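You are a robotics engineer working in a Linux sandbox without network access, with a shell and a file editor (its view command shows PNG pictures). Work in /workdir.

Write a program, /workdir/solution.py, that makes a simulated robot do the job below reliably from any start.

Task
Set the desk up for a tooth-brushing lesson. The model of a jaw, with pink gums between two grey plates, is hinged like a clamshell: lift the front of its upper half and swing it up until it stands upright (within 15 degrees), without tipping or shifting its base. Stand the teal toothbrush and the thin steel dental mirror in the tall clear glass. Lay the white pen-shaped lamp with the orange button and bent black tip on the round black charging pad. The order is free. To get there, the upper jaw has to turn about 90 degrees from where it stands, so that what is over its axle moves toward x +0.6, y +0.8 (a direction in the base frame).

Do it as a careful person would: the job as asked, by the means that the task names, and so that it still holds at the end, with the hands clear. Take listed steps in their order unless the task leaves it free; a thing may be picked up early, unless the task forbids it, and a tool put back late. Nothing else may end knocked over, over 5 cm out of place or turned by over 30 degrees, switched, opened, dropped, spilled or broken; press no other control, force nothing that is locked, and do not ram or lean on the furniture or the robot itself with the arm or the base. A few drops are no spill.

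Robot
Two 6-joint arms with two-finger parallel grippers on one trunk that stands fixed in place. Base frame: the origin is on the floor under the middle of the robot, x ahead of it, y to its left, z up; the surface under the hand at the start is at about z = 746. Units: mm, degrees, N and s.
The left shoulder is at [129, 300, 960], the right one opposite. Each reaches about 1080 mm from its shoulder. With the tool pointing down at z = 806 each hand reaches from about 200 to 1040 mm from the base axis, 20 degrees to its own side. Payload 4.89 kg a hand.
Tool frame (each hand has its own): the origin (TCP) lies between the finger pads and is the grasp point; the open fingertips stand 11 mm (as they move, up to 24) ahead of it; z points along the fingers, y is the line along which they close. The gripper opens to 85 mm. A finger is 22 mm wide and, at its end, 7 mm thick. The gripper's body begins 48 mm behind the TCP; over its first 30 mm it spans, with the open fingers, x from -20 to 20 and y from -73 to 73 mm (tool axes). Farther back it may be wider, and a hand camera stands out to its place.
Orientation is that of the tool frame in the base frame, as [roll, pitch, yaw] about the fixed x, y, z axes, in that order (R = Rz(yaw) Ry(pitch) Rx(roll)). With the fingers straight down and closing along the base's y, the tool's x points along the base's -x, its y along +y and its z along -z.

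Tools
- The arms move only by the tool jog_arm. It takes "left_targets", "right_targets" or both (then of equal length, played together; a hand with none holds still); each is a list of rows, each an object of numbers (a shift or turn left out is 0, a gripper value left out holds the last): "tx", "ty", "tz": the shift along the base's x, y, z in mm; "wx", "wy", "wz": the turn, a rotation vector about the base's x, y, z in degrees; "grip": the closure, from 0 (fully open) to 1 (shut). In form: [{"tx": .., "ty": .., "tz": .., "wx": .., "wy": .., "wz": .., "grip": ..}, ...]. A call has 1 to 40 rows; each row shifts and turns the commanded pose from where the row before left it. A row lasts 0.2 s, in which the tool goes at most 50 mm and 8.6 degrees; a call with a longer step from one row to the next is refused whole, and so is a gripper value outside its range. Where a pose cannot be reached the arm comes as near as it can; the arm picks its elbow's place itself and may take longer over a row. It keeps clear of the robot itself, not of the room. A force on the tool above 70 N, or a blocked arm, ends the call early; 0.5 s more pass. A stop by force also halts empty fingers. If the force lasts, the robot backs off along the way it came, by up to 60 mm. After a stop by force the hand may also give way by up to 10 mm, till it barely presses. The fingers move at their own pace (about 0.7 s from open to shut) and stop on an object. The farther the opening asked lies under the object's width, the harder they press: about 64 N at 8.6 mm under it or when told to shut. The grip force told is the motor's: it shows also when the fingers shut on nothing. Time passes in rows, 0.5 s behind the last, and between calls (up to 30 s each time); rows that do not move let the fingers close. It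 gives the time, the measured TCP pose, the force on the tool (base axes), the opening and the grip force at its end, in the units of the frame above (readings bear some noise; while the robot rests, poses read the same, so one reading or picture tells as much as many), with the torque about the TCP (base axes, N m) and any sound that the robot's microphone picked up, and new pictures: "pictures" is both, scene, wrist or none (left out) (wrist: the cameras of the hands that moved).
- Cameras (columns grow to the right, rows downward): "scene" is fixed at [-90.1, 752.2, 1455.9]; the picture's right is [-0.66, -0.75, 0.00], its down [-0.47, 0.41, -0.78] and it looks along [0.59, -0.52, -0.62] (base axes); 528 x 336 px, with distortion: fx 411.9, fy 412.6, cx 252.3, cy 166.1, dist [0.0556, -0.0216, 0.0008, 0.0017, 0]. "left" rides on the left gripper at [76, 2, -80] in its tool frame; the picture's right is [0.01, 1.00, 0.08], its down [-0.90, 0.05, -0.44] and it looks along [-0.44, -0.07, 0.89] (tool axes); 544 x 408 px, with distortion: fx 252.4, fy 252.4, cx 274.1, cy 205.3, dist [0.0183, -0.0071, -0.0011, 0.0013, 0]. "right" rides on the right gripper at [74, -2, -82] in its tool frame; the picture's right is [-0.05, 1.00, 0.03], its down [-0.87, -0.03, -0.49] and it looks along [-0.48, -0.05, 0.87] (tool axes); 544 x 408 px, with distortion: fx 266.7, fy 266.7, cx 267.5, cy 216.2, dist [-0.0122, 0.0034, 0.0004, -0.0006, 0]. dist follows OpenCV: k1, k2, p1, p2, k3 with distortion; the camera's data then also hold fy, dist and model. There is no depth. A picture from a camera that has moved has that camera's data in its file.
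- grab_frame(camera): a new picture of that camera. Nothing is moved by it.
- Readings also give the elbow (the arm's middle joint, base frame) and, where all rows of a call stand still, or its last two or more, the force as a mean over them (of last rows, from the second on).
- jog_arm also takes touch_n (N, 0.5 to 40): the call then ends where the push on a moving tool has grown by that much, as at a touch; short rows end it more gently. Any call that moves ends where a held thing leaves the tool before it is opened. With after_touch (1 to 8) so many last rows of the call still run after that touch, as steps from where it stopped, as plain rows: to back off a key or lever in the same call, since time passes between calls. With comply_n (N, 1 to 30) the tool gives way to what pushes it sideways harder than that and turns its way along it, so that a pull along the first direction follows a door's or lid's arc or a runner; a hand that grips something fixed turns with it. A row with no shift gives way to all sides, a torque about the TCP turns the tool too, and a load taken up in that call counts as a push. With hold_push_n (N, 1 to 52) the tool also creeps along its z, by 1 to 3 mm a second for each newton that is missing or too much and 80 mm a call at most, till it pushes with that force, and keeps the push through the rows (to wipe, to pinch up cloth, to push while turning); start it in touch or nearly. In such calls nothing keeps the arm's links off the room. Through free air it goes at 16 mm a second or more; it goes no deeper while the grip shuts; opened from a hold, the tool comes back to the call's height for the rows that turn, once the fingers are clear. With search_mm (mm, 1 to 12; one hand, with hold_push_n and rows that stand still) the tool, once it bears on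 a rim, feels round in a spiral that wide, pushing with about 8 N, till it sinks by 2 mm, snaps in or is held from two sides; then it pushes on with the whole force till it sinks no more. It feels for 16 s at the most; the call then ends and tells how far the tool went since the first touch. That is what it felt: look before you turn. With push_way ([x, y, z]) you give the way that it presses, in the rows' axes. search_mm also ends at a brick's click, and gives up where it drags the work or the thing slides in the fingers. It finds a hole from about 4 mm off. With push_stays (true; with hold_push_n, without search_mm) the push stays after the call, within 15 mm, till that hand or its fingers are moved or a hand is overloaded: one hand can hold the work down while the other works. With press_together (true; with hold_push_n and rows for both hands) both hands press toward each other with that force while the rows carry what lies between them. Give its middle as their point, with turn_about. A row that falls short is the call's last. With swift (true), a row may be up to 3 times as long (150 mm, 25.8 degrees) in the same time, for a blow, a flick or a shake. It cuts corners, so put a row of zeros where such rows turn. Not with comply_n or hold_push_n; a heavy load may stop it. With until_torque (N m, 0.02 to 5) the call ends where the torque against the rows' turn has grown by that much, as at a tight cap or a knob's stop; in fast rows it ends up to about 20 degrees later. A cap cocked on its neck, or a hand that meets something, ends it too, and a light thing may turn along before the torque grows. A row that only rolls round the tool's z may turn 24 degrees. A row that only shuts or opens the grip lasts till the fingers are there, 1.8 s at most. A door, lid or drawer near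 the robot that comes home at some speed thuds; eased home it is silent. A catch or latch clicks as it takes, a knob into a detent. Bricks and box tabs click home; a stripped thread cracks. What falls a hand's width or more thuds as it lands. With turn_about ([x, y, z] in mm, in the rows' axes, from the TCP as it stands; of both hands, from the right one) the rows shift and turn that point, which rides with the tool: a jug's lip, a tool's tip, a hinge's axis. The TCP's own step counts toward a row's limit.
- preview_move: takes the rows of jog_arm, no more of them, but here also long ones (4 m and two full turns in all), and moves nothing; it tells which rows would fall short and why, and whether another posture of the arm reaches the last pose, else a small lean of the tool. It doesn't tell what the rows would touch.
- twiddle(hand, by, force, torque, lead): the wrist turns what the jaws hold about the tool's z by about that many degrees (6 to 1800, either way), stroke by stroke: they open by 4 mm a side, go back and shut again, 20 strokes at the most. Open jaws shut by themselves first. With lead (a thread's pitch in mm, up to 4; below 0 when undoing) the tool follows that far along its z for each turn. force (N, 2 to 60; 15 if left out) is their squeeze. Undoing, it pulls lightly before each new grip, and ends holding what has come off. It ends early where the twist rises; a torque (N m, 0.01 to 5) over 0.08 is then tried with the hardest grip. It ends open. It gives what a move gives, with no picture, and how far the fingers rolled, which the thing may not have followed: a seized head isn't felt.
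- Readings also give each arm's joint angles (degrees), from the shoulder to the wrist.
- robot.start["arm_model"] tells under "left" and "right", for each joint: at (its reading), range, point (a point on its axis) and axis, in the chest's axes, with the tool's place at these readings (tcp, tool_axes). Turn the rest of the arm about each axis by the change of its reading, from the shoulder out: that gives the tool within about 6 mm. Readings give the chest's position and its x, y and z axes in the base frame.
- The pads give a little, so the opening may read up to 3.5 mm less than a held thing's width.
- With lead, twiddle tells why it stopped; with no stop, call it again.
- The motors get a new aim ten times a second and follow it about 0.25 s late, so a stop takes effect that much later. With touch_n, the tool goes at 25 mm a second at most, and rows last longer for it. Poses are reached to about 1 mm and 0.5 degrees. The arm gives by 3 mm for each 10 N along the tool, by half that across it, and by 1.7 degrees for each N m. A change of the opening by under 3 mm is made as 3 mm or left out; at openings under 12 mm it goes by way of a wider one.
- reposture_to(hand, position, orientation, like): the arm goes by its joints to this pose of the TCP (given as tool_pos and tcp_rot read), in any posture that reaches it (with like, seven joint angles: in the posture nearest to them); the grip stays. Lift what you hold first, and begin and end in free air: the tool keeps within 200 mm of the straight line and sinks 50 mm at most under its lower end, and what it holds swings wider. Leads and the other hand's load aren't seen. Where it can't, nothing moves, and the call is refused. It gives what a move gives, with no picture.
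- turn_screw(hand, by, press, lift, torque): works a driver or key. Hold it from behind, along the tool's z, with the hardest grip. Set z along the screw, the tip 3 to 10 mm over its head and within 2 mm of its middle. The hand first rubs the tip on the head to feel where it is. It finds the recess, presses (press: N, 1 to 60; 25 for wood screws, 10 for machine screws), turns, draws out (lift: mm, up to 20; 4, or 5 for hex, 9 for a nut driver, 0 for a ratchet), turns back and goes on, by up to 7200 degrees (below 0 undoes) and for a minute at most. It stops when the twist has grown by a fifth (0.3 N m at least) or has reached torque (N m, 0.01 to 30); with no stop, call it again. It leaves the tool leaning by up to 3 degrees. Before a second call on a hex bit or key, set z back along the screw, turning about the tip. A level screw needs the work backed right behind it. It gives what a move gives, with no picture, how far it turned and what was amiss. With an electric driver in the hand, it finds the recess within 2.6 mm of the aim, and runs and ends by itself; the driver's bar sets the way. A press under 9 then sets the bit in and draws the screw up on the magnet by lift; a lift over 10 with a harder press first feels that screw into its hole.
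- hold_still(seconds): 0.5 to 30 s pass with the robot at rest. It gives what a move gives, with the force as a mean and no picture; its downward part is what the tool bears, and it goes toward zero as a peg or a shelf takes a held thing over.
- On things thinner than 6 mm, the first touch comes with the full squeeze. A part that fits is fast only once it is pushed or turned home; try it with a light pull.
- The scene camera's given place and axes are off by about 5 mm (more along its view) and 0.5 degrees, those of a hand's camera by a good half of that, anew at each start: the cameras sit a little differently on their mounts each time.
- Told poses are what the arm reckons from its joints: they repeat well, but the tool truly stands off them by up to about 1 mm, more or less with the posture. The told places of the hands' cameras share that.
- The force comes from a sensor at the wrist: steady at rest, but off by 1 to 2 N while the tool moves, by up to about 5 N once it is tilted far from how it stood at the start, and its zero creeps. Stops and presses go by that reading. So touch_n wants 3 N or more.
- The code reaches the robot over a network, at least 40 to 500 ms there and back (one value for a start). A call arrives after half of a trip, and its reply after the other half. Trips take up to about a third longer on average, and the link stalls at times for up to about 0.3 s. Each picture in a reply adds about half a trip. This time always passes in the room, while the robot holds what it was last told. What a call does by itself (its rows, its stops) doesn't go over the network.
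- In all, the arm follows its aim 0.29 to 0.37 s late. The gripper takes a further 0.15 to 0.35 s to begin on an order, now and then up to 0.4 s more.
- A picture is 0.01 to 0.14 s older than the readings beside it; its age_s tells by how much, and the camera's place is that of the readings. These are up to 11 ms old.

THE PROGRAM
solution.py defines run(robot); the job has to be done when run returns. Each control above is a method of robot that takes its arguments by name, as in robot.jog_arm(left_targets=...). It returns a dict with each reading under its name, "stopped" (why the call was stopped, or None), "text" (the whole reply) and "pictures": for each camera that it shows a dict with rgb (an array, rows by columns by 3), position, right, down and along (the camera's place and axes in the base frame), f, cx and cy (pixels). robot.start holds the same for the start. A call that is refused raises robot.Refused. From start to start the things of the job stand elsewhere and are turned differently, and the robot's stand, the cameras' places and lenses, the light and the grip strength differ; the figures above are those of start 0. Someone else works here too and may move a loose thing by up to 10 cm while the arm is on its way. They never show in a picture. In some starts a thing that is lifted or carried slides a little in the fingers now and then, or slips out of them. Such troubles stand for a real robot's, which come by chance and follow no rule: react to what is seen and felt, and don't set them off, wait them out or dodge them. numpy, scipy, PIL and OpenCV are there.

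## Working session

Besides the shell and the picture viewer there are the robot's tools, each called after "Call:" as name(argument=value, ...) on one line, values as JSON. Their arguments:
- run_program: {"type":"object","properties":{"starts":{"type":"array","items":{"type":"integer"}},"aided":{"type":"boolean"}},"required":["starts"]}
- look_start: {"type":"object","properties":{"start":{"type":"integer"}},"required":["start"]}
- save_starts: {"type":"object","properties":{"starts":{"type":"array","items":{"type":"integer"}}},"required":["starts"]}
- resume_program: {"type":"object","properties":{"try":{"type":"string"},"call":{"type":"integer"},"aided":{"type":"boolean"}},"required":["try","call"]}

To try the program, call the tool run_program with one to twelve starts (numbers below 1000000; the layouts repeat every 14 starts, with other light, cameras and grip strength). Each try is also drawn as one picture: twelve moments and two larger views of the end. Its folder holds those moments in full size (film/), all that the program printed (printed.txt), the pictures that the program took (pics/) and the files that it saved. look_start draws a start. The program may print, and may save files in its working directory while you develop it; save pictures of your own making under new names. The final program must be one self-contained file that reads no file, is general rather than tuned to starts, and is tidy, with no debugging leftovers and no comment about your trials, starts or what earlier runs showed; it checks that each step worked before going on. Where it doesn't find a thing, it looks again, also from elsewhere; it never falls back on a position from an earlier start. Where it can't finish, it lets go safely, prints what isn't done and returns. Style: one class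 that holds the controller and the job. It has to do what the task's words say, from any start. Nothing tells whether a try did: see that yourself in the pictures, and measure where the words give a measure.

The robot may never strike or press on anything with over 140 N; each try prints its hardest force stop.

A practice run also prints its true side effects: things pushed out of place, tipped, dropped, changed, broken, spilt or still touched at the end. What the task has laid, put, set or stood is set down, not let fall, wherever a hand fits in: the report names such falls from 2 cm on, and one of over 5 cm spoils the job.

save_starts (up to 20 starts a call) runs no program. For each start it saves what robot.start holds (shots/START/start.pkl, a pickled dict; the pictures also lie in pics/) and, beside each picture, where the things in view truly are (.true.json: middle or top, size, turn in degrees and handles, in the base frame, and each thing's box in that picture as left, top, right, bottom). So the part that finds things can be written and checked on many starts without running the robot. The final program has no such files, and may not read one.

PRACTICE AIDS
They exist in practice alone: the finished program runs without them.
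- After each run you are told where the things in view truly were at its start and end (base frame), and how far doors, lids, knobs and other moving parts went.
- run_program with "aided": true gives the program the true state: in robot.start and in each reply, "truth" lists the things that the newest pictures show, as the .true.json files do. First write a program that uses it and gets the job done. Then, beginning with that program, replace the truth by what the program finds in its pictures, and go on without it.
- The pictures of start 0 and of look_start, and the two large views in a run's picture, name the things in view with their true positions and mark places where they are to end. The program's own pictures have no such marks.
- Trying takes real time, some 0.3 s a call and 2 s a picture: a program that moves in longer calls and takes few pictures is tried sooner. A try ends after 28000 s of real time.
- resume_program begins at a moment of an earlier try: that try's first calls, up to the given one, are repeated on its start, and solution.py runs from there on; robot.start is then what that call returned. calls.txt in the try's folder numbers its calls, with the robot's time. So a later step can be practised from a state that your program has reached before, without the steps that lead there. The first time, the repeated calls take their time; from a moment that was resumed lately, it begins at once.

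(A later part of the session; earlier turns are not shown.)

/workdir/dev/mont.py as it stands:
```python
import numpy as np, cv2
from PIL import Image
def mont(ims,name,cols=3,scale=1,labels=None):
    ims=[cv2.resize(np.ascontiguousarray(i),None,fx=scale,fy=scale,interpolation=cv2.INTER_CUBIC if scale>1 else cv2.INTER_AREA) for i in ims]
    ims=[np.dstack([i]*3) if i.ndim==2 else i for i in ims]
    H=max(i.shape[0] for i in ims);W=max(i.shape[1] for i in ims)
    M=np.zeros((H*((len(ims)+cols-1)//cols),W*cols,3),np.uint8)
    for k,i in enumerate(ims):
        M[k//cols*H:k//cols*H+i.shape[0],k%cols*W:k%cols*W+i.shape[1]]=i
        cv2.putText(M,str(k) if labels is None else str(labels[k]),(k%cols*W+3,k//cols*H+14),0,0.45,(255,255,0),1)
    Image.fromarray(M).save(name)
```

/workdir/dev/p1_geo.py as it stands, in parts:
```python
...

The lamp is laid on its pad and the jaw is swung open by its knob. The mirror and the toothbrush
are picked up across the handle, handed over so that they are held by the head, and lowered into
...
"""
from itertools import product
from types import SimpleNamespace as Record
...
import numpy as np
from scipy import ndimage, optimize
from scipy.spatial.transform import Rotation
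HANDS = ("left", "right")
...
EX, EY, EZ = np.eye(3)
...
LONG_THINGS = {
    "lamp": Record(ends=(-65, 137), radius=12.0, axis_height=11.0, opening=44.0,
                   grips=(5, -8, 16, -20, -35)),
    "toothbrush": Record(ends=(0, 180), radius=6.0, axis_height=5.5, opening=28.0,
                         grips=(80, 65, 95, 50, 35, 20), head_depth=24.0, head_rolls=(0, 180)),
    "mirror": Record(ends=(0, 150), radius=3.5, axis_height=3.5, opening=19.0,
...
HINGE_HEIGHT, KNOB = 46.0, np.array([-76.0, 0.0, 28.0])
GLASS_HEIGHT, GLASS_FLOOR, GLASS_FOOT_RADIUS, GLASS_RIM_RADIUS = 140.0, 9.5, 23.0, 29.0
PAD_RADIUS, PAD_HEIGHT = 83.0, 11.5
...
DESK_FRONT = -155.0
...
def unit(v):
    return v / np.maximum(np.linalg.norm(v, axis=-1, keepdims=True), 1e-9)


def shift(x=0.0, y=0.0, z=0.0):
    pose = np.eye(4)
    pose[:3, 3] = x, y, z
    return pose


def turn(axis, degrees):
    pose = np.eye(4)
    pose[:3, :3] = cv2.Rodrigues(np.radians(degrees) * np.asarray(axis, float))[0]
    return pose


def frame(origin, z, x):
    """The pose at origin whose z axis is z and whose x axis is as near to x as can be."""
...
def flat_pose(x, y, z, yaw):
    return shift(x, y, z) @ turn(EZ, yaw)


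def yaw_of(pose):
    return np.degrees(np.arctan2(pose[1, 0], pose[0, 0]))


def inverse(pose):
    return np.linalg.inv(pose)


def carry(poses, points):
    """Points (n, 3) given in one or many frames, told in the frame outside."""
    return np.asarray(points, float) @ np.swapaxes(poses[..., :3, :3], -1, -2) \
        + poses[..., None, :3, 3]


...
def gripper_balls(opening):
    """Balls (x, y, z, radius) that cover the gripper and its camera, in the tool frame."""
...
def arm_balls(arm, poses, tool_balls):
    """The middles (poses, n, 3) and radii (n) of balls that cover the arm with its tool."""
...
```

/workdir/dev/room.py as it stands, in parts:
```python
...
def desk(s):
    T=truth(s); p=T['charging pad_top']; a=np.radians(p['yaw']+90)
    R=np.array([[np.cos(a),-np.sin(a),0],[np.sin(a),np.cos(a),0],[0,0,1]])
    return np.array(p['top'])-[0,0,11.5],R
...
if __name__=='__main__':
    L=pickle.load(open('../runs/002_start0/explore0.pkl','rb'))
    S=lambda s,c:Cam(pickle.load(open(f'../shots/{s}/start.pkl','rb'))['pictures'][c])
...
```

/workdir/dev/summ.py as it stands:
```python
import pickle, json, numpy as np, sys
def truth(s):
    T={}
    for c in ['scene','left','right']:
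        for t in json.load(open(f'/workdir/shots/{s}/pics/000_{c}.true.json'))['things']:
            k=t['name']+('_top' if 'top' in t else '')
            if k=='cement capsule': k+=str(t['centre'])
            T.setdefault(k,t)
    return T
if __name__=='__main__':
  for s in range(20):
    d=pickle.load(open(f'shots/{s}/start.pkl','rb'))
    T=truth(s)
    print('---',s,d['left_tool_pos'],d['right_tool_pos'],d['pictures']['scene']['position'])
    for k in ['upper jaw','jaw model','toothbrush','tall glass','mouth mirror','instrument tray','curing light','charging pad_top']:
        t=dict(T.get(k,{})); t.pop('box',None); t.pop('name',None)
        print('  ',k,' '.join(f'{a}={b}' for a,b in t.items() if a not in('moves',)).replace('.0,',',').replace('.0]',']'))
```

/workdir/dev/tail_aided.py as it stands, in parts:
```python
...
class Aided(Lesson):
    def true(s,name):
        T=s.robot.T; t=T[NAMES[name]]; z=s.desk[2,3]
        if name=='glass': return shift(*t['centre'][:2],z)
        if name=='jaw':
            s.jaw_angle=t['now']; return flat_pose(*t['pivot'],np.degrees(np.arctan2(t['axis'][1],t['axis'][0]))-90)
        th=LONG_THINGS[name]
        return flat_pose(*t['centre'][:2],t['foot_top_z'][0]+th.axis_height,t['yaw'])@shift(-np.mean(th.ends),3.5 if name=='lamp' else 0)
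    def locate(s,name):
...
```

```bash
cd /workdir/dev
cat > p2_vision.py <<'E'
# ---------------------------------------------------------------- outlines
# An outline is rows of: point (3), tangent (3), bulge, sign. A bulge moves the point sideways as
# seen, onto the silhouette of a round body. Seen from above, the thing lies left of the tangent;
# the sign tells whether its tint is higher (1) or lower (-1) there than outside, or unknown (0).

def line(start, end, count, sign=0, bulge=0.0):
    start, end = np.array(start, float), np.array(end, float)
    return np.column_stack([np.linspace(start, end, count), np.tile(unit(end - start), (count, 1)),
                            np.broadcast_to(bulge, count), np.full(count, sign)])


def tube(start, end, radii, count, sign=0):
    radii = np.linspace(*np.broadcast_to(radii, 2), count)
    return np.vstack([line(start, end, count, sign, radii), line(end, start, count, sign, radii[::-1])])


def ring(middle, radius, count, sign=0):
    angle = np.linspace(0, 2 * np.pi, count, endpoint=False)
    outward = np.column_stack([np.cos(angle), np.sin(angle), 0 * angle])
    return np.column_stack([middle + radius * outward, np.cross(EZ, outward), 0 * angle,
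                            np.full(count, sign)])


def butt(x, half_width, count, sign=0, z=0.0):
    """The end of a long thing: its rear end, or with a half width below 0 its front end."""
    return line((x, half_width, z), (x, -half_width, z), count, sign)


PALE = (-1, 0, 1)
# level is the height of the main outline in the thing's own frame; tint weighs log red, green, blue.
LOOKS = {
    "pad": Record(level=PAD_HEIGHT, tint=(-1.2, 0, 0.7), outline=ring(10 * EZ, PAD_RADIUS, 90, 1)),
    "desk": Record(level=0, tint=(0, 0.5, 0), outline=line((DESK_FRONT, 800, 0), (DESK_FRONT, -400, 0), 120, 1)),
    "lamp": Record(level=0, tint=(-0.2, 0, 0.7), outline=np.vstack([
        tube((-58, 0, 0), (58, 0, 0), 12.5, 22, 1), butt(-65, 7, 6, 1), butt(65, -7, 6, 1),
        ring((35, 0, 13), 6.3, 14, -1), tube((70, 0, 0), (112, 0, 0), 4, 9, -1)])),
    "toothbrush": Record(level=0, tint=(-0.6, 0.6, 0), outline=np.vstack([
        tube((4, 0, 0), (116, 0, 0), 6.3, 24, 1), butt(0, 3, 7, 1), tube((124, 0, -2), (150, 0, -2), 3, 9, 1),
        tube((158, 0, 3), (177, 0, 3), 6.5, 5), butt(180, -4, 4, z=5)])),
    "mirror": Record(level=0, tint=(0, 0, 0), outline=np.vstack([
        tube((2, 0, 0), (106, 0, 0), 3.5, 24), butt(0, 2, 4), butt(108, -2.5, 2),
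        tube((110, 0, 0), (127, 0, 0), 1.5, 5), ring((139.5, 0, 1), 10.3, 26)])),
    "glass": Record(level=GLASS_HEIGHT, tint=(-1.6, 0, 1.6), outline=np.vstack([
        tube((0, 0, 6), (0, 0, 134), (GLASS_FOOT_RADIUS, GLASS_RIM_RADIUS), 16, 1),
        ring(GLASS_HEIGHT * EZ, GLASS_RIM_RADIUS, 48, 1), ring(1.0 * EZ, GLASS_FOOT_RADIUS, 24, 1)])),
    "jaw": Record(level=5, tint=(-0.8, 0, 1), outline=np.vstack([
        line((-87, -28, 5), (1, -28, 5), 22, 1), line((1, 28, 5), (-87, 28, 5), 22, 1),
        butt(-90, 25, 16, 1, z=5), butt(4, -25, 16, 1, z=5), ring(KNOB + 4 * EZ, 10, 24)])),
}


# ---------------------------------------------------------------- pictures

def camera_pose(picture):
    pose = shift(*picture["position"])
    pose[:3, :3] = np.column_stack([picture["right"], picture["down"], picture["along"]])
    return pose


def make_view(camera, picture, correction, robot_balls):
    """A picture made ready for use: undistorted, in log colours, with the robot masked out."""
    lens = np.array([[picture["f"], 0, picture["cx"]], [0, picture.get("fy", picture["f"]), picture["cy"]],
                     [0, 0, 1]])
    rgb = np.asarray(picture["rgb"], np.float32)
    maps = cv2.initUndistortRectifyMap(lens, np.array(picture.get("dist", np.zeros(5)), float), None, lens,
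                                       rgb.shape[1::-1], cv2.CV_32FC1)
    rgb = cv2.remap(rgb, *maps, cv2.INTER_CUBIC, borderMode=cv2.BORDER_REPLICATE)
    told = camera_pose(picture)
    view = Record(camera=camera, lens=lens, told=told, pose=told @ correction, fields={},
                  colour=np.log(np.maximum(rgb, 0) + 10), clear=np.zeros(rgb.shape[:2], np.float32))
    view.clear[3:-3, 3:-3] = 1
    rim = ring(np.zeros(3), 1, 12)[:, :3]
    for *middle, radius in robot_balls:
        disc = carry(frame(middle, middle - view.pose[:3, 3], view.pose[:3, 0]), radius * rim)
        pixels = project(view, disc)
        if pixels.min() > -3000 and np.linalg.norm(middle - view.pose[:3, 3]) > radius + 20:
            cv2.fillConvexPoly(view.clear, pixels.astype(np.int32), 0)
    return view


def project(view, points):
    local = (points - view.pose[:3, 3]) @ (view.pose[:3, :3] @ view.lens.T)
    return np.where(local[..., 2:] > 15, local[..., :2] / np.maximum(local[..., 2:], 15), -1e4)


def on_level(pose, lens, pixels, height):
    """Where the rays through these pixels meet a level plane."""
    rays = np.column_stack([pixels, np.ones(len(pixels))]) @ inverse(lens).T @ pose[:3, :3].T
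    return pose[:3, 3] + rays * (height - pose[2, 3]) / rays[:, 2:]


def sample(image, pixels):
    return cv2.remap(image, pixels.astype(np.float32), None, cv2.INTER_LINEAR)


def edge_field(colour, tint):
    """Per pixel: the edge's direction, doubled, and the tint's slope, each at most 1 long."""
    smooth = cv2.GaussianBlur(colour, (0, 0), 0.7)
    dx, dy = cv2.Sobel(smooth, -1, 1, 0, scale=1 / 8), cv2.Sobel(smooth, -1, 0, 1, scale=1 / 8)
    xx, yy, xy = (dx * dx).mean(axis=2), (dy * dy).mean(axis=2), (dx * dy).mean(axis=2)
    edge = np.dstack([xx - yy, 2 * xy]) / (xx + yy + 0.04 ** 2)[..., None]
    slope = np.dstack([dx @ np.float32(tint), dy @ np.float32(tint)])
    return np.dstack([edge, slope / np.sqrt(np.sum(slope ** 2, axis=2, keepdims=True) + 0.04 ** 2)])


def edge_weights(inward, sign):
    """What an edge field is multiplied with to tell how well it agrees with an outline."""
    x, y = inward[..., 0], inward[..., 1]
    plain = 1 - 0.7 * np.abs(sign)
    return np.stack([plain * (x * x - y * y), plain * 2 * x * y, 0.7 * sign * x, 0.7 * sign * y], axis=-1)


def agreement(views, name, poses, blur=0.0):
    """For each pose, how well the pictures show the thing's outline there: 0 not at all, 1 fully."""
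    look = LOOKS[name]
    points = carry(poses, look.outline[:, :3])
    tangents = look.outline[:, 3:6] @ np.swapaxes(poses[:, :3, :3], 1, 2)
    total = seen = 0
    for view in views:
        if (name, blur) not in view.fields:
            field = edge_field(view.colour, look.tint) * view.clear[..., None]
            view.fields[name, blur] = cv2.GaussianBlur(field, (0, 0), blur) if blur else field
        edge = points + look.outline[:, 6:7] * unit(np.cross(points - view.pose[:3, 3], tangents))
        pixels = project(view, edge)
        along = unit(project(view, edge + tangents) - pixels)
        weights = edge_weights(along[..., ::-1] * (1, -1), look.outline[:, 7])
        total = total + np.sum(sample(view.fields[name, blur], pixels) * weights, axis=(1, 2))
        seen = seen + sample(view.clear, pixels).sum(axis=1)
    return total / (0.7 * seen + 0.3 * len(views) * len(look.outline))


def displaced(pose, changes, pivot):
    """The pose after each of the changes (shift, rotation vector in degrees) in the pivot's frame."""
    moves = np.tile(np.eye(4), (len(changes), 1, 1))
    moves[:, :3, :3] = Rotation.from_rotvec(changes[:, 3:], degrees=True).as_matrix()
    moves[:, :3, 3] = changes[:, :3]
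    return pivot @ moves @ inverse(pivot) @ pose


def fit(views, name, pose, reach, step, pivot=None):
    """The pose within reach (x, y, z and three turns, in the pivot's frame) that suits the pictures best."""
    if pivot is None:
        pivot = pose @ shift(*LOOKS[name].outline[:, :3].mean(axis=0))
    reach = np.array(reach, float)
    step = np.where(reach > 0, step, 0.0)
    grid = np.array(list(product(*[np.arange(-(r // s), r // s + 1) * s if r else [0.0]
                                   for r, s in zip(reach, step)])))
    nudges = np.array(list(product(*[(0, -s, s) if s else [0.0] for s in step])))

    def scores(changes, blur):
        found = [agreement(views, name, displaced(pose, part, pivot), blur)
                 for part in np.array_split(changes, len(changes) // 1500 + 1)]
        return np.concatenate(found) - np.any(np.abs(changes) > reach + step, axis=1)

    coarse, results = scores(grid, 1.5), []
    for _ in range(3):
        change = grid[np.argmax(coarse)]
        coarse[np.all(np.abs(grid - change) <= 1.5 * step, axis=1)] = -1
        for size in (0.6, 0.6, 0.4, 0.4, 0.25, 0.15, 0.1):
            fine = scores(change + size * nudges, 0.0)
            change = change + size * nudges[np.argmax(fine)]
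        results.append((fine.max(), change))
    score, change = max(results, key=lambda result: result[0])
    return Record(pose=displaced(pose, change[None], pivot)[0], score=score)


def level_grid(origin, low, high, pitch):
    """Points (rows along y, columns along x) that cover a rectangle of a frame's xy plane."""
    x, y = np.meshgrid(np.arange(low[0], high[0], pitch), np.arange(low[1], high[1], pitch))
    return np.dstack([x, y, 0 * x]) @ origin[:3, :3].T + origin[:3, 3]


def search(views, name, origin, low, high, pitch, yaws, count):
    """The likeliest poses of a thing whose frame lies in a rectangle of the origin's xy plane."""
    look = LOOKS[name]
    grid = level_grid(origin @ shift(z=look.level), low, high, pitch)
    field = seen = 0
    for view in views:
        pixels = project(view, grid)
        clear = cv2.erode(sample(view.clear, pixels), np.ones((5, 5)))[..., None]
        field, seen = field + clear * edge_field(sample(view.colour, pixels), look.tint), seen + clear
    field = cv2.GaussianBlur(field / (seen + 0.5), (0, 0), 0.8)
    middle = look.outline[:, :3].mean(axis=0) * (1, 1, 0)
    inward = np.cross(EZ, look.outline[:, 3:6])
    points = look.outline[:, :3] - middle - look.outline[:, 6:7] * inward
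    border = int(np.abs(points[:, :2]).max() / pitch)
    size = [fft.next_fast_len(length + border, True) for length in field.shape[:2]]
    spectrum = fft.rfft2(np.moveaxis(field, 2, 0), size)
    best, best_yaw = np.full((2,) + field.shape[:2], -np.inf)
    for yaw in yaws:
        spin = turn(EZ, yaw)
        x, y = np.rint(carry(spin, points)[:, :2] / pitch).astype(int).T
        kernel = np.zeros(size + [4], np.float32)
        np.add.at(kernel, (-y, -x), edge_weights(carry(spin, inward), look.outline[:, 7]))
        match = fft.irfft2(np.sum(spectrum * fft.rfft2(np.moveaxis(kernel, 2, 0)), axis=0), size)
        match = match[:best.shape[0], :best.shape[1]]
        best_yaw[match > best] = yaw
        best = np.maximum(best, match)
    peaks = np.argwhere(best == ndimage.maximum_filter(best, int(14 / pitch)))
    peaks = peaks[np.argsort(-best[tuple(peaks.T)])[:count]]
    return [flat_pose(*grid[row, column] - look.level * EZ, yaw_of(origin) + best_yaw[row, column])
            @ shift(*-middle) for row, column in peaks]


def wood_grain(view, grid):
    """The view's fine texture on a grid of the desk's top, and where it shows bare wood."""
    pixels = project(view, grid)
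    colour, clear = sample(view.colour, pixels), sample(view.clear, pixels) > 0.99
    soft = cv2.GaussianBlur(colour, (0, 0), 1.5)
    hue = soft[..., :2] - soft[..., 1:]
    usual = np.median(hue[clear], axis=0) if clear.any() else 0
    grey = colour.mean(axis=2)
    grain = cv2.GaussianBlur(grey, (0, 0), 0.8) - cv2.GaussianBlur(grey, (0, 0), 3.5)
    return np.clip(grain, -0.06, 0.06), clear & (np.linalg.norm(hue - usual, axis=2) < 0.13)


def grain_matches(first, second, slack):
    """Patches of wood seen in two views: where each lies in both, and how firmly in each direction."""
    (one, one_bare), (two, two_bare) = first, second
    half = 16
    bare = cv2.blur((one_bare & two_bare).astype(np.float32), (2 * half + 6,) * 2) > 0.97
    edge = half + slack
    for row, column in product(range(edge, one.shape[0] - edge, 20), range(edge, one.shape[1] - edge, 20)):
        if not bare[row, column]:
            continue
        match = cv2.matchTemplate(two[row - edge:row + edge + 1, column - edge:column + edge + 1],
                                  one[row - half:row + half + 1, column - half:column + half + 1],
                                  cv2.TM_CCOEFF_NORMED)
        y, x = np.unravel_index(np.argmax(match), match.shape)
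        if match[y, x] < 0.6 or not (0 < x < 2 * slack and 0 < y < 2 * slack):
            continue
        near = match[y - 1:y + 2, x - 1:x + 2].astype(float)
        twist = (near[0, 2] + near[2, 0] - near[0, 0] - near[2, 2]) / 4
        curve = np.array([[near[1] @ (-1, 2, -1), twist], [twist, near[:, 1] @ (-1, 2, -1)]])
        if np.linalg.eigvalsh(curve)[0] > 0.004:
            offset = np.linalg.solve(curve, [near[1] @ (-0.5, 0, 0.5), near[:, 1] @ (-0.5, 0, 0.5)])
            yield (column, row), offset + (column + x - slack, row + y - slack), np.linalg.cholesky(curve)


def calibrate(views, desk):
    """Finds the desk's height and how the hand cameras truly sit, by making the grain of all views agree."""
    def corrections(values):
        return dict(zip(HANDS, displaced(np.eye(4), values[1:].reshape(2, 6), np.eye(4))))

    def misfit(values):
        fixes, errors = corrections(values), []
        for pair, pixels, firmness in pairs:
            one, two = (on_level(view.told @ fixes[view.camera], view.lens, seen, desk[2, 3] + values[0])
                        for view, seen in zip(pair, pixels))
            errors.append(np.einsum("ni,nij->nj", (one - two) @ desk[:3, :2], firmness).ravel())
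        return np.concatenate(errors + [0.3 * values / ([20] + 2 * [3, 3, 4, 0.3, 0.3, 0.3])])

    values, low, pitch = np.zeros(13), np.array([DESK_FRONT - 15, -170]), 1.25
    for slack, tolerance in ((14, 0.5), (4, 0.15)):
        top = shift(z=values[0]) @ desk
        grid = level_grid(top, low, (330, 840), pitch)
        grains, pairs = [wood_grain(view, grid) for view in views], []
        for i, k in combinations(range(len(views)), 2):
            matches = list(grain_matches(grains[i], grains[k], slack))
            if matches:
                *cells, firmness = map(np.array, zip(*matches))
                pixels = [project(view, carry(top, np.pad(low + pitch * cell, ((0, 0), (0, 1)))))
                          for view, cell in zip((views[i], views[k]), cells)]
                pairs.append(((views[i], views[k]), pixels, firmness))
        for loss in ("soft_l1", "cauchy"):
            values = optimize.least_squares(misfit, values, loss=loss, f_scale=tolerance).x
        for view in views:
            view.pose = view.told @ corrections(values)[view.camera]
    return Record(desk=shift(z=values[0]) @ desk, corrections=corrections(values), values=values,
                  support=int(np.sum(np.abs(misfit(values)) < 0.3)) // 2, total=len(misfit(values)) // 2)


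def find_desk(views, height):
    """The desk's frame, from the charging pad and the front edge, with how well the pad was seen."""
    pads = [fit([view], "pad", guess, (6, 6, 12, 0, 0, 0), (3, 3, 6, 0, 0, 0)) for view in views
            for guess in search([view], "pad", shift(z=height), (150, -1100), (1250, 1100), 3.0, [0], 2)]
    pad = max(pads, key=lambda found: found.score)
    facing = flat_pose(*pad.pose[:3, 3], np.degrees(np.arctan2(pad.pose[1, 3], pad.pose[0, 3])))
    edge = fit(views, "desk", facing, (8, 0, 0, 0, 0, 65), (4, 0, 0, 0, 0, 1), pivot=facing)
    return Record(pose=flat_pose(*pad.pose[:2, 3], height, yaw_of(edge.pose)), score=pad.score, edge=edge.score,
                  all=sorted(round(p.score, 2) for p in pads))


E
sed -i 's/^from itertools import product/from itertools import combinations, product/; s/^from scipy import ndimage, optimize/from scipy import fft, ndimage, optimize/' p1_geo.py
cat > off.py <<'E'
import pickle, time, glob, sys
exec(open('/workdir/dev/p1_geo.py').read()+open('/workdir/dev/p2_vision.py').read())
from mont import mont
np.set_printoptions(suppress=True,precision=1,linewidth=200)
ARMS={'left':Record(base=np.array([60,420,960.]),side=-1),'right':Record(base=np.array([60,-420,960.]),side=1)}
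def tool(read,h):
    p=shift(*read[h+'_tool_pos']); p[:3,:3]=Rotation.from_euler('xyz',read[h+'_tcp_rot'],degrees=True).as_matrix(); return p
def balls(read):
    out=[]
    for h in HANDS:
        m,r=arm_balls(ARMS[h],tool(read,h)[None],gripper_balls(read[h+'_grip_width'])); out.append(np.column_stack([m[0],r]))
    return np.vstack(out)
def V(l,cor=None):
    v=make_view(l['cam'],l['pic'],(cor or {}).get(l['cam'],np.eye(4)),balls(l['read'])); v.l=l; return v
def rgb(v,mask=False): return np.clip((np.exp(v.colour)-10)*(0.5+0.5*v.clear[...,None] if mask else 1),0,255).astype(np.uint8)
def draw(v,items,mask=False):
    im=rgb(v,mask)
    for name,pose in items:
        o=LOOKS[name].outline; p=carry(pose,o[:,:3]); t=o[:,3:6]@pose[:3,:3].T
        for x,y in project(v,p+o[:,6:7]*unit(np.cross(p-v.pose[:3,3],t))):
            if 0<=x<im.shape[1]-1 and 0<=y<im.shape[0]-1: im[int(y+.5),int(x+.5)]=(0,255,255)
    return im
NAMES={'lamp':'curing light','toothbrush':'toothbrush','mirror':'mouth mirror','glass':'tall glass','jaw':'upper jaw'}
def true(T,name):
    if name=='pad': p=T['charging pad_top']; return flat_pose(*p['top'][:2],p['top'][2]-11.5,p['yaw']+90)
    t=T[NAMES[name]]
    if name=='glass': return shift(*t['centre'][:2],t['centre'][2]-70)
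    if name=='jaw': return flat_pose(*t['pivot'],np.degrees(np.arctan2(t['axis'][1],t['axis'][0]))-90)
    th=LONG_THINGS[name]
    return flat_pose(*t['centre'][:2],t['foot_top_z'][0]+th.axis_height,t['yaw'])@shift(-np.mean(th.ends),4 if name=='lamp' else 0)
def err(name,pose,tr):
    m=shift(*LOOKS[name].outline[:,:3].mean(0)); d=inverse(tr@m)@pose@m; return np.r_[d[:3,3],0 if name=='glass' else yaw_of(d)]
E
cat > t_desk.py <<'E'
from off import *
from summ import truth
import os
for s in sorted(map(int,os.listdir('../shots'))):
    d=pickle.load(open(f'../shots/{s}/start.pkl','rb'))
    vs=[V(dict(cam=c,pic=p,read=d)) for c,p in d['pictures'].items()]
    t=time.time(); f=find_desk(vs,750)
    print(s,err('pad',f.pose,true(truth(s),'pad')),round(f.edge,2),*f.all,round(time.time()-t,1))
E
python3 t_desk.py
cat > t_cal.py <<'E'
from off import *
for f in sorted(glob.glob('../runs/00[34]*/log.pkl')):
    L=pickle.load(open(f,'rb')); vs=[V(l) for l in L if l['tag'] in('start','survey')]
    t=time.time(); d=find_desk(vs[:3],750); c=calibrate(vs[1:],d.pose)
    print(f[8:-8],len(vs),round(c.desk[2,3]-L[0]['T']['toothbrush']['foot_top_z'][0],1),c.values[1:],c.support,c.total,round(time.time()-t,1))
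    pickle.dump(c,open(f.replace('log.','cal.').replace('../runs/','cache/').replace('/cal','_cal'),'wb'))
E
mkdir -p cache; python3 t_cal.py
```

```text
0 [-10.9  16.2   4.5  -0.6] 0.45 0.31 0.48 0.49 0.67 0.9 0.91 0.6
1 [-5.3  0.5  5.5 -0. ] 0.55 0.3 0.35 0.45 0.46 0.9 0.91 0.6
2 [ 0.   2.6 -3.5  0.2] 0.36 0.42 0.5 0.6 0.71 0.88 0.9 0.5
3 [-1.1  4.4  5.5  0.7] 0.37 0.32 0.32 0.42 0.7 0.88 0.89 0.5
4 [-3.7  1.3 -4.5 -0.3] 0.47 0.32 0.38 0.55 0.7 0.81 0.93 0.5
5 [ 7.3 -5.1  4.5  1.1] 0.25 0.36 0.48 0.51 0.57 0.91 0.91 0.5
6 [-3.5  3.6 -9.5 -0.5] 0.42 0.42 0.48 0.49 0.51 0.88 0.9 0.5
7 [-7.6  4.5  7.5  0.5] 0.37 0.43 0.47 0.49 0.73 0.89 0.9 0.5
8 [ 2.7 -0.9  2.5  0.3] 0.35 0.26 0.41 0.42 0.54 0.87 0.89 0.5
9 [ -0.3 -11.9   3.5  -0.6] 0.64 0.35 0.39 0.43 0.46 0.88 0.9 0.5
10 [-2.9  0.8  7.5  0.4] 0.49 0.39 0.43 0.5 0.51 0.77 0.91 0.5
11 [0.8 3.9 3.5 0.6] 0.34 0.48 0.54 0.63 0.7 0.75 0.89 0.6
12 [-3.3  5.  -7.5 -0.5] 0.49 0.39 0.41 0.44 0.66 0.89 0.91 0.5
13 [ 7.1 14.1 -6.5  0.2] 0.41 0.39 0.5 0.57 0.73 0.91 0.92 0.5
14 [-4.7 21.3  4.5 -0.8] 0.45 0.38 0.42 0.47 0.51 0.86 0.89 0.5
15 [-7.8  2.2  5.5  0.2] 0.6 0.46 0.47 0.59 0.76 0.8 0.92 0.5
16 [ 3.8  6.9 -3.5  0.3] 0.46 0.43 0.46 0.46 0.49 0.88 0.91 0.5
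17 [-4.2  1.5  5.5  0.4] 0.37 0.32 0.34 0.38 0.63 0.83 0.9 0.5
18 [-6.1 -4.1 -4.5  0.9] 0.26 0.26 0.3 0.49 0.5 0.89 0.91 0.5
19 [-3.   6.   4.5  0. ] 0.56 0.36 0.48 0.52 0.56 0.88 0.89 0.5
003_start0 9 1.3 [ 0.7  2.6 -5.7 -0.1  0.  -0.1 -0.1 -2.8  4.6 -0.2  0.3 -0.2] 1287 1356 2.4
004_start1 9 -1.3 [ 0.2 -1.9 -3.1 -0.   0.3 -0.1 -1.6 -1.7  3.5 -0.   0.2  0.2] 1944 2019 2.7
004_start11 9 0.3 [-2.1  0.8  0.8  0.   0.1  0.2 -1.8  0.4 -5.  -0.1 -0.2  0.1] 1715 1801 2.6
004_start12 9 2.7 [-3.4  2.6 -2.2 -0.1  0.3  0.3 -3.2  2.7 -2.  -0.1  0.1  0. ] 1601 1688 2.6
004_start2 9 0.7 [ 2.   2.4 -3.8 -0.  -0.1  0.7  0.7 -0.4 -2.1  0.1 -0.1  0.1] 1851 2025 2.9
004_start4 9 0.5 [-0.7 -0.9 -9.4  0.1  0.4 -0.1  2.3  3.2 -3.7 -0.   0.1  0. ] 1149 1218 2.4
004_start8 9 0.2 [-4.9 -1.2  3.8  0.   0.  -0.1 -0.2 -1.6 -3.   0.1  0.1  0.5] 1612 1682 2.6
```

```bash
cd /workdir && wc -l dev/*.py && cat dev/p1_geo.py
```

```text
   41 dev/base.py
   28 dev/cam.py
   11 dev/mont.py
   32 dev/off.py
  215 dev/p1_geo.py
  283 dev/p2_vision.py
  416 dev/p3_job.py
   25 dev/room.py
   17 dev/summ.py
    6 dev/t_cal.py
    8 dev/t_desk.py
   88 dev/tail_aided.py
 1170 total
"""Sets the desk up for a tooth-brushing lesson.

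The lamp is laid on its pad and the jaw is swung open by its knob. The mirror and the toothbrush
are picked up across the handle, handed over so that they are held by the head, and lowered into
the glass till they stand on its bottom. Lengths are in mm; poses are 4 x 4 matrices.
"""
from itertools import combinations, product
from types import SimpleNamespace as Record

import cv2
import numpy as np
from scipy import fft, ndimage, optimize
from scipy.spatial.transform import Rotation

HANDS = ("left", "right")
OTHER = {"left": "right", "right": "left"}
EX, EY, EZ = np.eye(3)

# The arms and grippers.
UPPER_ARM, FOREARM, WRIST_LINK, WRIST_OFFSET, TOOL_LENGTH = 425.0, 392.0, 100.0, 134.0, 242.0
FULL_OPENING, FINGERTIP, FINGER_HALF_WIDTH = 85.0, 24.0, 11.0

# A long thing's frame lies on its axis, with x toward its head or tip and z up as it lies.
LONG_THINGS = {
    "lamp": Record(ends=(-65, 137), radius=12.0, axis_height=11.0, opening=44.0,
                   grips=(5, -8, 16, -20, -35)),
    "toothbrush": Record(ends=(0, 180), radius=6.0, axis_height=5.5, opening=28.0,
                         grips=(80, 65, 95, 50, 35, 20), head_depth=24.0, head_rolls=(0, 180)),
    "mirror": Record(ends=(0, 150), radius=3.5, axis_height=3.5, opening=19.0,
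                     grips=(58, 45, 72, 32, 18), head_depth=21.0, head_rolls=(90, 270)),
}
# The jaw's frame lies on its hinge, with y along the hinge and x away from the teeth.
HINGE_HEIGHT, KNOB = 46.0, np.array([-76.0, 0.0, 28.0])
GLASS_HEIGHT, GLASS_FLOOR, GLASS_FOOT_RADIUS, GLASS_RIM_RADIUS = 140.0, 9.5, 23.0, 29.0
PAD_RADIUS, PAD_HEIGHT = 83.0, 11.5

# The desk's frame lies on its top under the pad's middle, with x toward the wall.
DESK_FRONT = -155.0
KEEP_OUT = {
    "desk": ((DESK_FRONT, -460, -300), (450, 850, 0)),
    "wall": ((440, -2000, -800), (900, 3000, 2000)),
    "side wall": ((-700, -900, -800), (900, -490, 2000)),
    "shelf": ((210, -500, 620), (450, 850, 1000)),
    "shelf brackets": ((290, -500, 450), (450, 850, 620)),
    "bath": ((-145, -370, 0), (145, -175, 215)),
    "desk lamp": ((50, -400, 0), (450, -160, 560)),
    "wax pot": ((232, 190, 0), (360, 295, 90)),
    "mixer": ((170, 355, 0), (390, 535, 130)),
    "steriliser": ((175, 565, 0), (390, 795, 115)),
    "counter": ((-190, 885, -800), (450, 3000, 165)),
    "microwave": ((-20, 900, 0), (450, 3000, 2000)),
}


# ---------------------------------------------------------------- poses

def unit(v):
    return v / np.maximum(np.linalg.norm(v, axis=-1, keepdims=True), 1e-9)


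def shift(x=0.0, y=0.0, z=0.0):
    pose = np.eye(4)
    pose[:3, 3] = x, y, z
    return pose


def turn(axis, degrees):
    pose = np.eye(4)
    pose[:3, :3] = cv2.Rodrigues(np.radians(degrees) * np.asarray(axis, float))[0]
    return pose


def frame(origin, z, x):
    """The pose at origin whose z axis is z and whose x axis is as near to x as can be."""
    z = unit(z)
    x = unit(x - z * (x @ z))
    pose = shift(*origin)
    pose[:3, :3] = np.column_stack([x, np.cross(z, x), z])
    return pose


def flat_pose(x, y, z, yaw):
    return shift(x, y, z) @ turn(EZ, yaw)


def yaw_of(pose):
    return np.degrees(np.arctan2(pose[1, 0], pose[0, 0]))


def inverse(pose):
    return np.linalg.inv(pose)


def carry(poses, points):
    """Points (n, 3) given in one or many frames, told in the frame outside."""
    return np.asarray(points, float) @ np.swapaxes(poses[..., :3, :3], -1, -2) \
        + poses[..., None, :3, 3]


def steps_of(path):
    """The shifts and turns (rotation vectors, degrees) from each pose of a path to the next."""
    turns = path[1:, :3, :3] @ np.swapaxes(path[:-1, :3, :3], 1, 2)
    return np.diff(path[:, :3, 3], axis=0), Rotation.from_matrix(turns).as_rotvec(degrees=True)


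def gap_between(start, goal):
    """How far two poses are apart, in mm and in degrees."""
    return [np.linalg.norm(step) for step in steps_of(np.array([start, goal]))]


def straight(start, goal, mm=25.0, degrees=5.0):
    """The shortest path between two poses, in steps no longer than those given."""
    (move,), (spin,) = steps_of(np.array([start, goal]))
    count = int(np.ceil(max(np.linalg.norm(move) / mm, np.linalg.norm(spin) / degrees, 1)))
    share = np.linspace(0, 1, count + 1)[:, None]
    path = np.tile(start, (count + 1, 1, 1))
    path[:, :3, :3] = Rotation.from_rotvec(share * spin, degrees=True).as_matrix() @ start[:3, :3]
    path[:, :3, 3] += share * move
    return path


# ---------------------------------------------------------------- arms and obstacles

def posture(arm, poses):
    """Where the arm's joints lie for these tool poses, and whether it reaches them with ease."""
    pointing = poses[:, :3, 2]
    centre = poses[:, :3, 3] - TOOL_LENGTH * pointing
    away = centre - arm.base
    span = np.hypot(away[:, 0], away[:, 1])
    heading = np.arctan2(away[:, 1], away[:, 0]) \
        - np.arcsin(np.clip(arm.side * WRIST_OFFSET / span, -1, 1))
    ahead = np.column_stack([np.cos(heading), np.sin(heading), 0 * heading])
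    across = np.cross(EZ, ahead)
    link = unit(np.cross(pointing, across))
    wrist = centre - WRIST_LINK * link
    out, up = np.sum((wrist - arm.base) * ahead, axis=1), wrist[:, 2] - arm.base[2]
    stretch = np.hypot(out, up)
    cosine = (UPPER_ARM ** 2 + stretch ** 2 - FOREARM ** 2) / (2 * UPPER_ARM * stretch)
    rise = (np.arctan2(up, out) + np.arccos(np.clip(cosine, -1, 1)))[:, None]
    elbow = arm.base + UPPER_ARM * (np.cos(rise) * ahead + np.sin(rise) * EZ)
    roll = np.degrees(np.arctan2(np.sum(link * poses[:, :3, 1], axis=1),
                                 -np.sum(link * poses[:, :3, 0], axis=1)))
    reached = (stretch < UPPER_ARM + FOREARM - 7) & (out > 170) & (np.abs(roll) < 168) \
        & (np.abs(np.sum(pointing * across, axis=1)) < 0.93)
    return Record(centre=centre, wrist=wrist, elbow=elbow, link=link, roll=roll,
                  inward=arm.side * across, stretch=stretch, reached=reached)


def sweep(arm, start, goal, mm, degrees):
    """A straight path on which the wrist rolls the way round that its joint allows."""
    ends = np.array([start, goal])
    rolls = posture(arm, ends).roll
    count = 1
    while True:
        share = np.linspace(0, 1, count + 1)
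        path = start + share[:, None, None] * (goal - start)
        pointing = path[:, :3, 2] = unit(path[:, :3, 2])
        link = posture(arm, path).link
        roll = np.radians(rolls[0] + share * (rolls[1] - rolls[0]))[:, None]
        path[:, :3, 0] = np.cross(link, pointing) * np.sin(roll) - link * np.cos(roll)
        path[:, :3, 1] = np.cross(pointing, path[:, :3, 0])
        moves, spins = (np.linalg.norm(step, axis=1).max() for step in steps_of(path))
        excess = max(moves / mm, spins / degrees, abs(rolls[1] - rolls[0]) / count / 90)
        if excess <= 1 or count > 200:
            return path
        count = int(np.ceil(count * excess))


def gripper_balls(opening):
    """Balls (x, y, z, radius) that cover the gripper and its camera, in the tool frame."""
    half = opening / 2
    tip = FINGERTIP - 13 * (opening / FULL_OPENING) ** 3
    finger = [(x, half + 4, tip - 4, 4.5) for x in (-7, 0, 7)]
    finger += [(x, half + 7, tip - back, 8) for x in (-5, 5) for back in (14, 24, 34)]
    finger += [(0, half + 16, tip - 50, 18), (0, half / 2 + 36, -45, 19), (0, half / 6 + 52, -65, 18)]
    body = [(0, 0, -60, 28), (0, 0, -95, 43), (0, 0, -135, 42), (0, 0, -175, 43), (0, 0, -215, 46),
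            (0, 0, -262, 52), (88, 0, -98, 24), (58, 0, -108, 16), (-42, 0, -104, 27)]
    return np.array(finger + [(x, -y, z, r) for x, y, z, r in finger] + body, float)


def rod_balls(name, pose):
    """Balls that cover a long thing at the given pose."""
    thing = LONG_THINGS[name]
    along = np.linspace(thing.ends[0] + thing.radius, thing.ends[1] - thing.radius, 14)
    return np.column_stack([carry(pose, np.outer(along, EX)), np.full(len(along), thing.radius)])


def arm_balls(arm, poses, tool_balls):
    """The middles (poses, n, 3) and radii (n) of balls that cover the arm with its tool."""
    joints = posture(arm, poses)
    forearm_end = joints.wrist - WRIST_OFFSET * joints.inward
    shoulder, upper_end = (p + 138 * joints.inward for p in (arm.base, joints.elbow))
    links = [(joints.centre, joints.wrist - 20 * joints.link, 4, 52),
             (joints.wrist, forearm_end - 15 * joints.inward, 4, 54),
             (forearm_end, joints.elbow, 8, 56),
             (joints.elbow, upper_end + 20 * joints.inward, 3, 75),
             (upper_end, shoulder, 7, 68)]
    middles = [carry(poses, tool_balls[:, :3])] + [np.linspace(a, b, n, axis=1) for a, b, n, _ in links]
    radii = [tool_balls[:, 3]] + [np.full(n, radius) for _, _, n, radius in links]
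    return np.concatenate(middles, axis=1), np.concatenate(radii)


def block(pose, low, high, rounding=0.0):
    """An obstacle: a box in the given frame, widened all round in x and y by rounding."""
    low, high = np.array(low, float), np.array(high, float)
    return Record(to_local=inverse(pose @ shift(*(low + high) / 2)), half=(high - low) / 2,
                  rounding=rounding)


def distance_to(obstacle, points):
    outside = np.abs(carry(obstacle.to_local, points)) - obstacle.half
    sideways = np.hypot(np.maximum(outside[..., 0], 0), np.maximum(outside[..., 1], 0))
    return np.hypot(np.maximum(sideways - obstacle.rounding, 0), np.maximum(outside[..., 2], 0))
```

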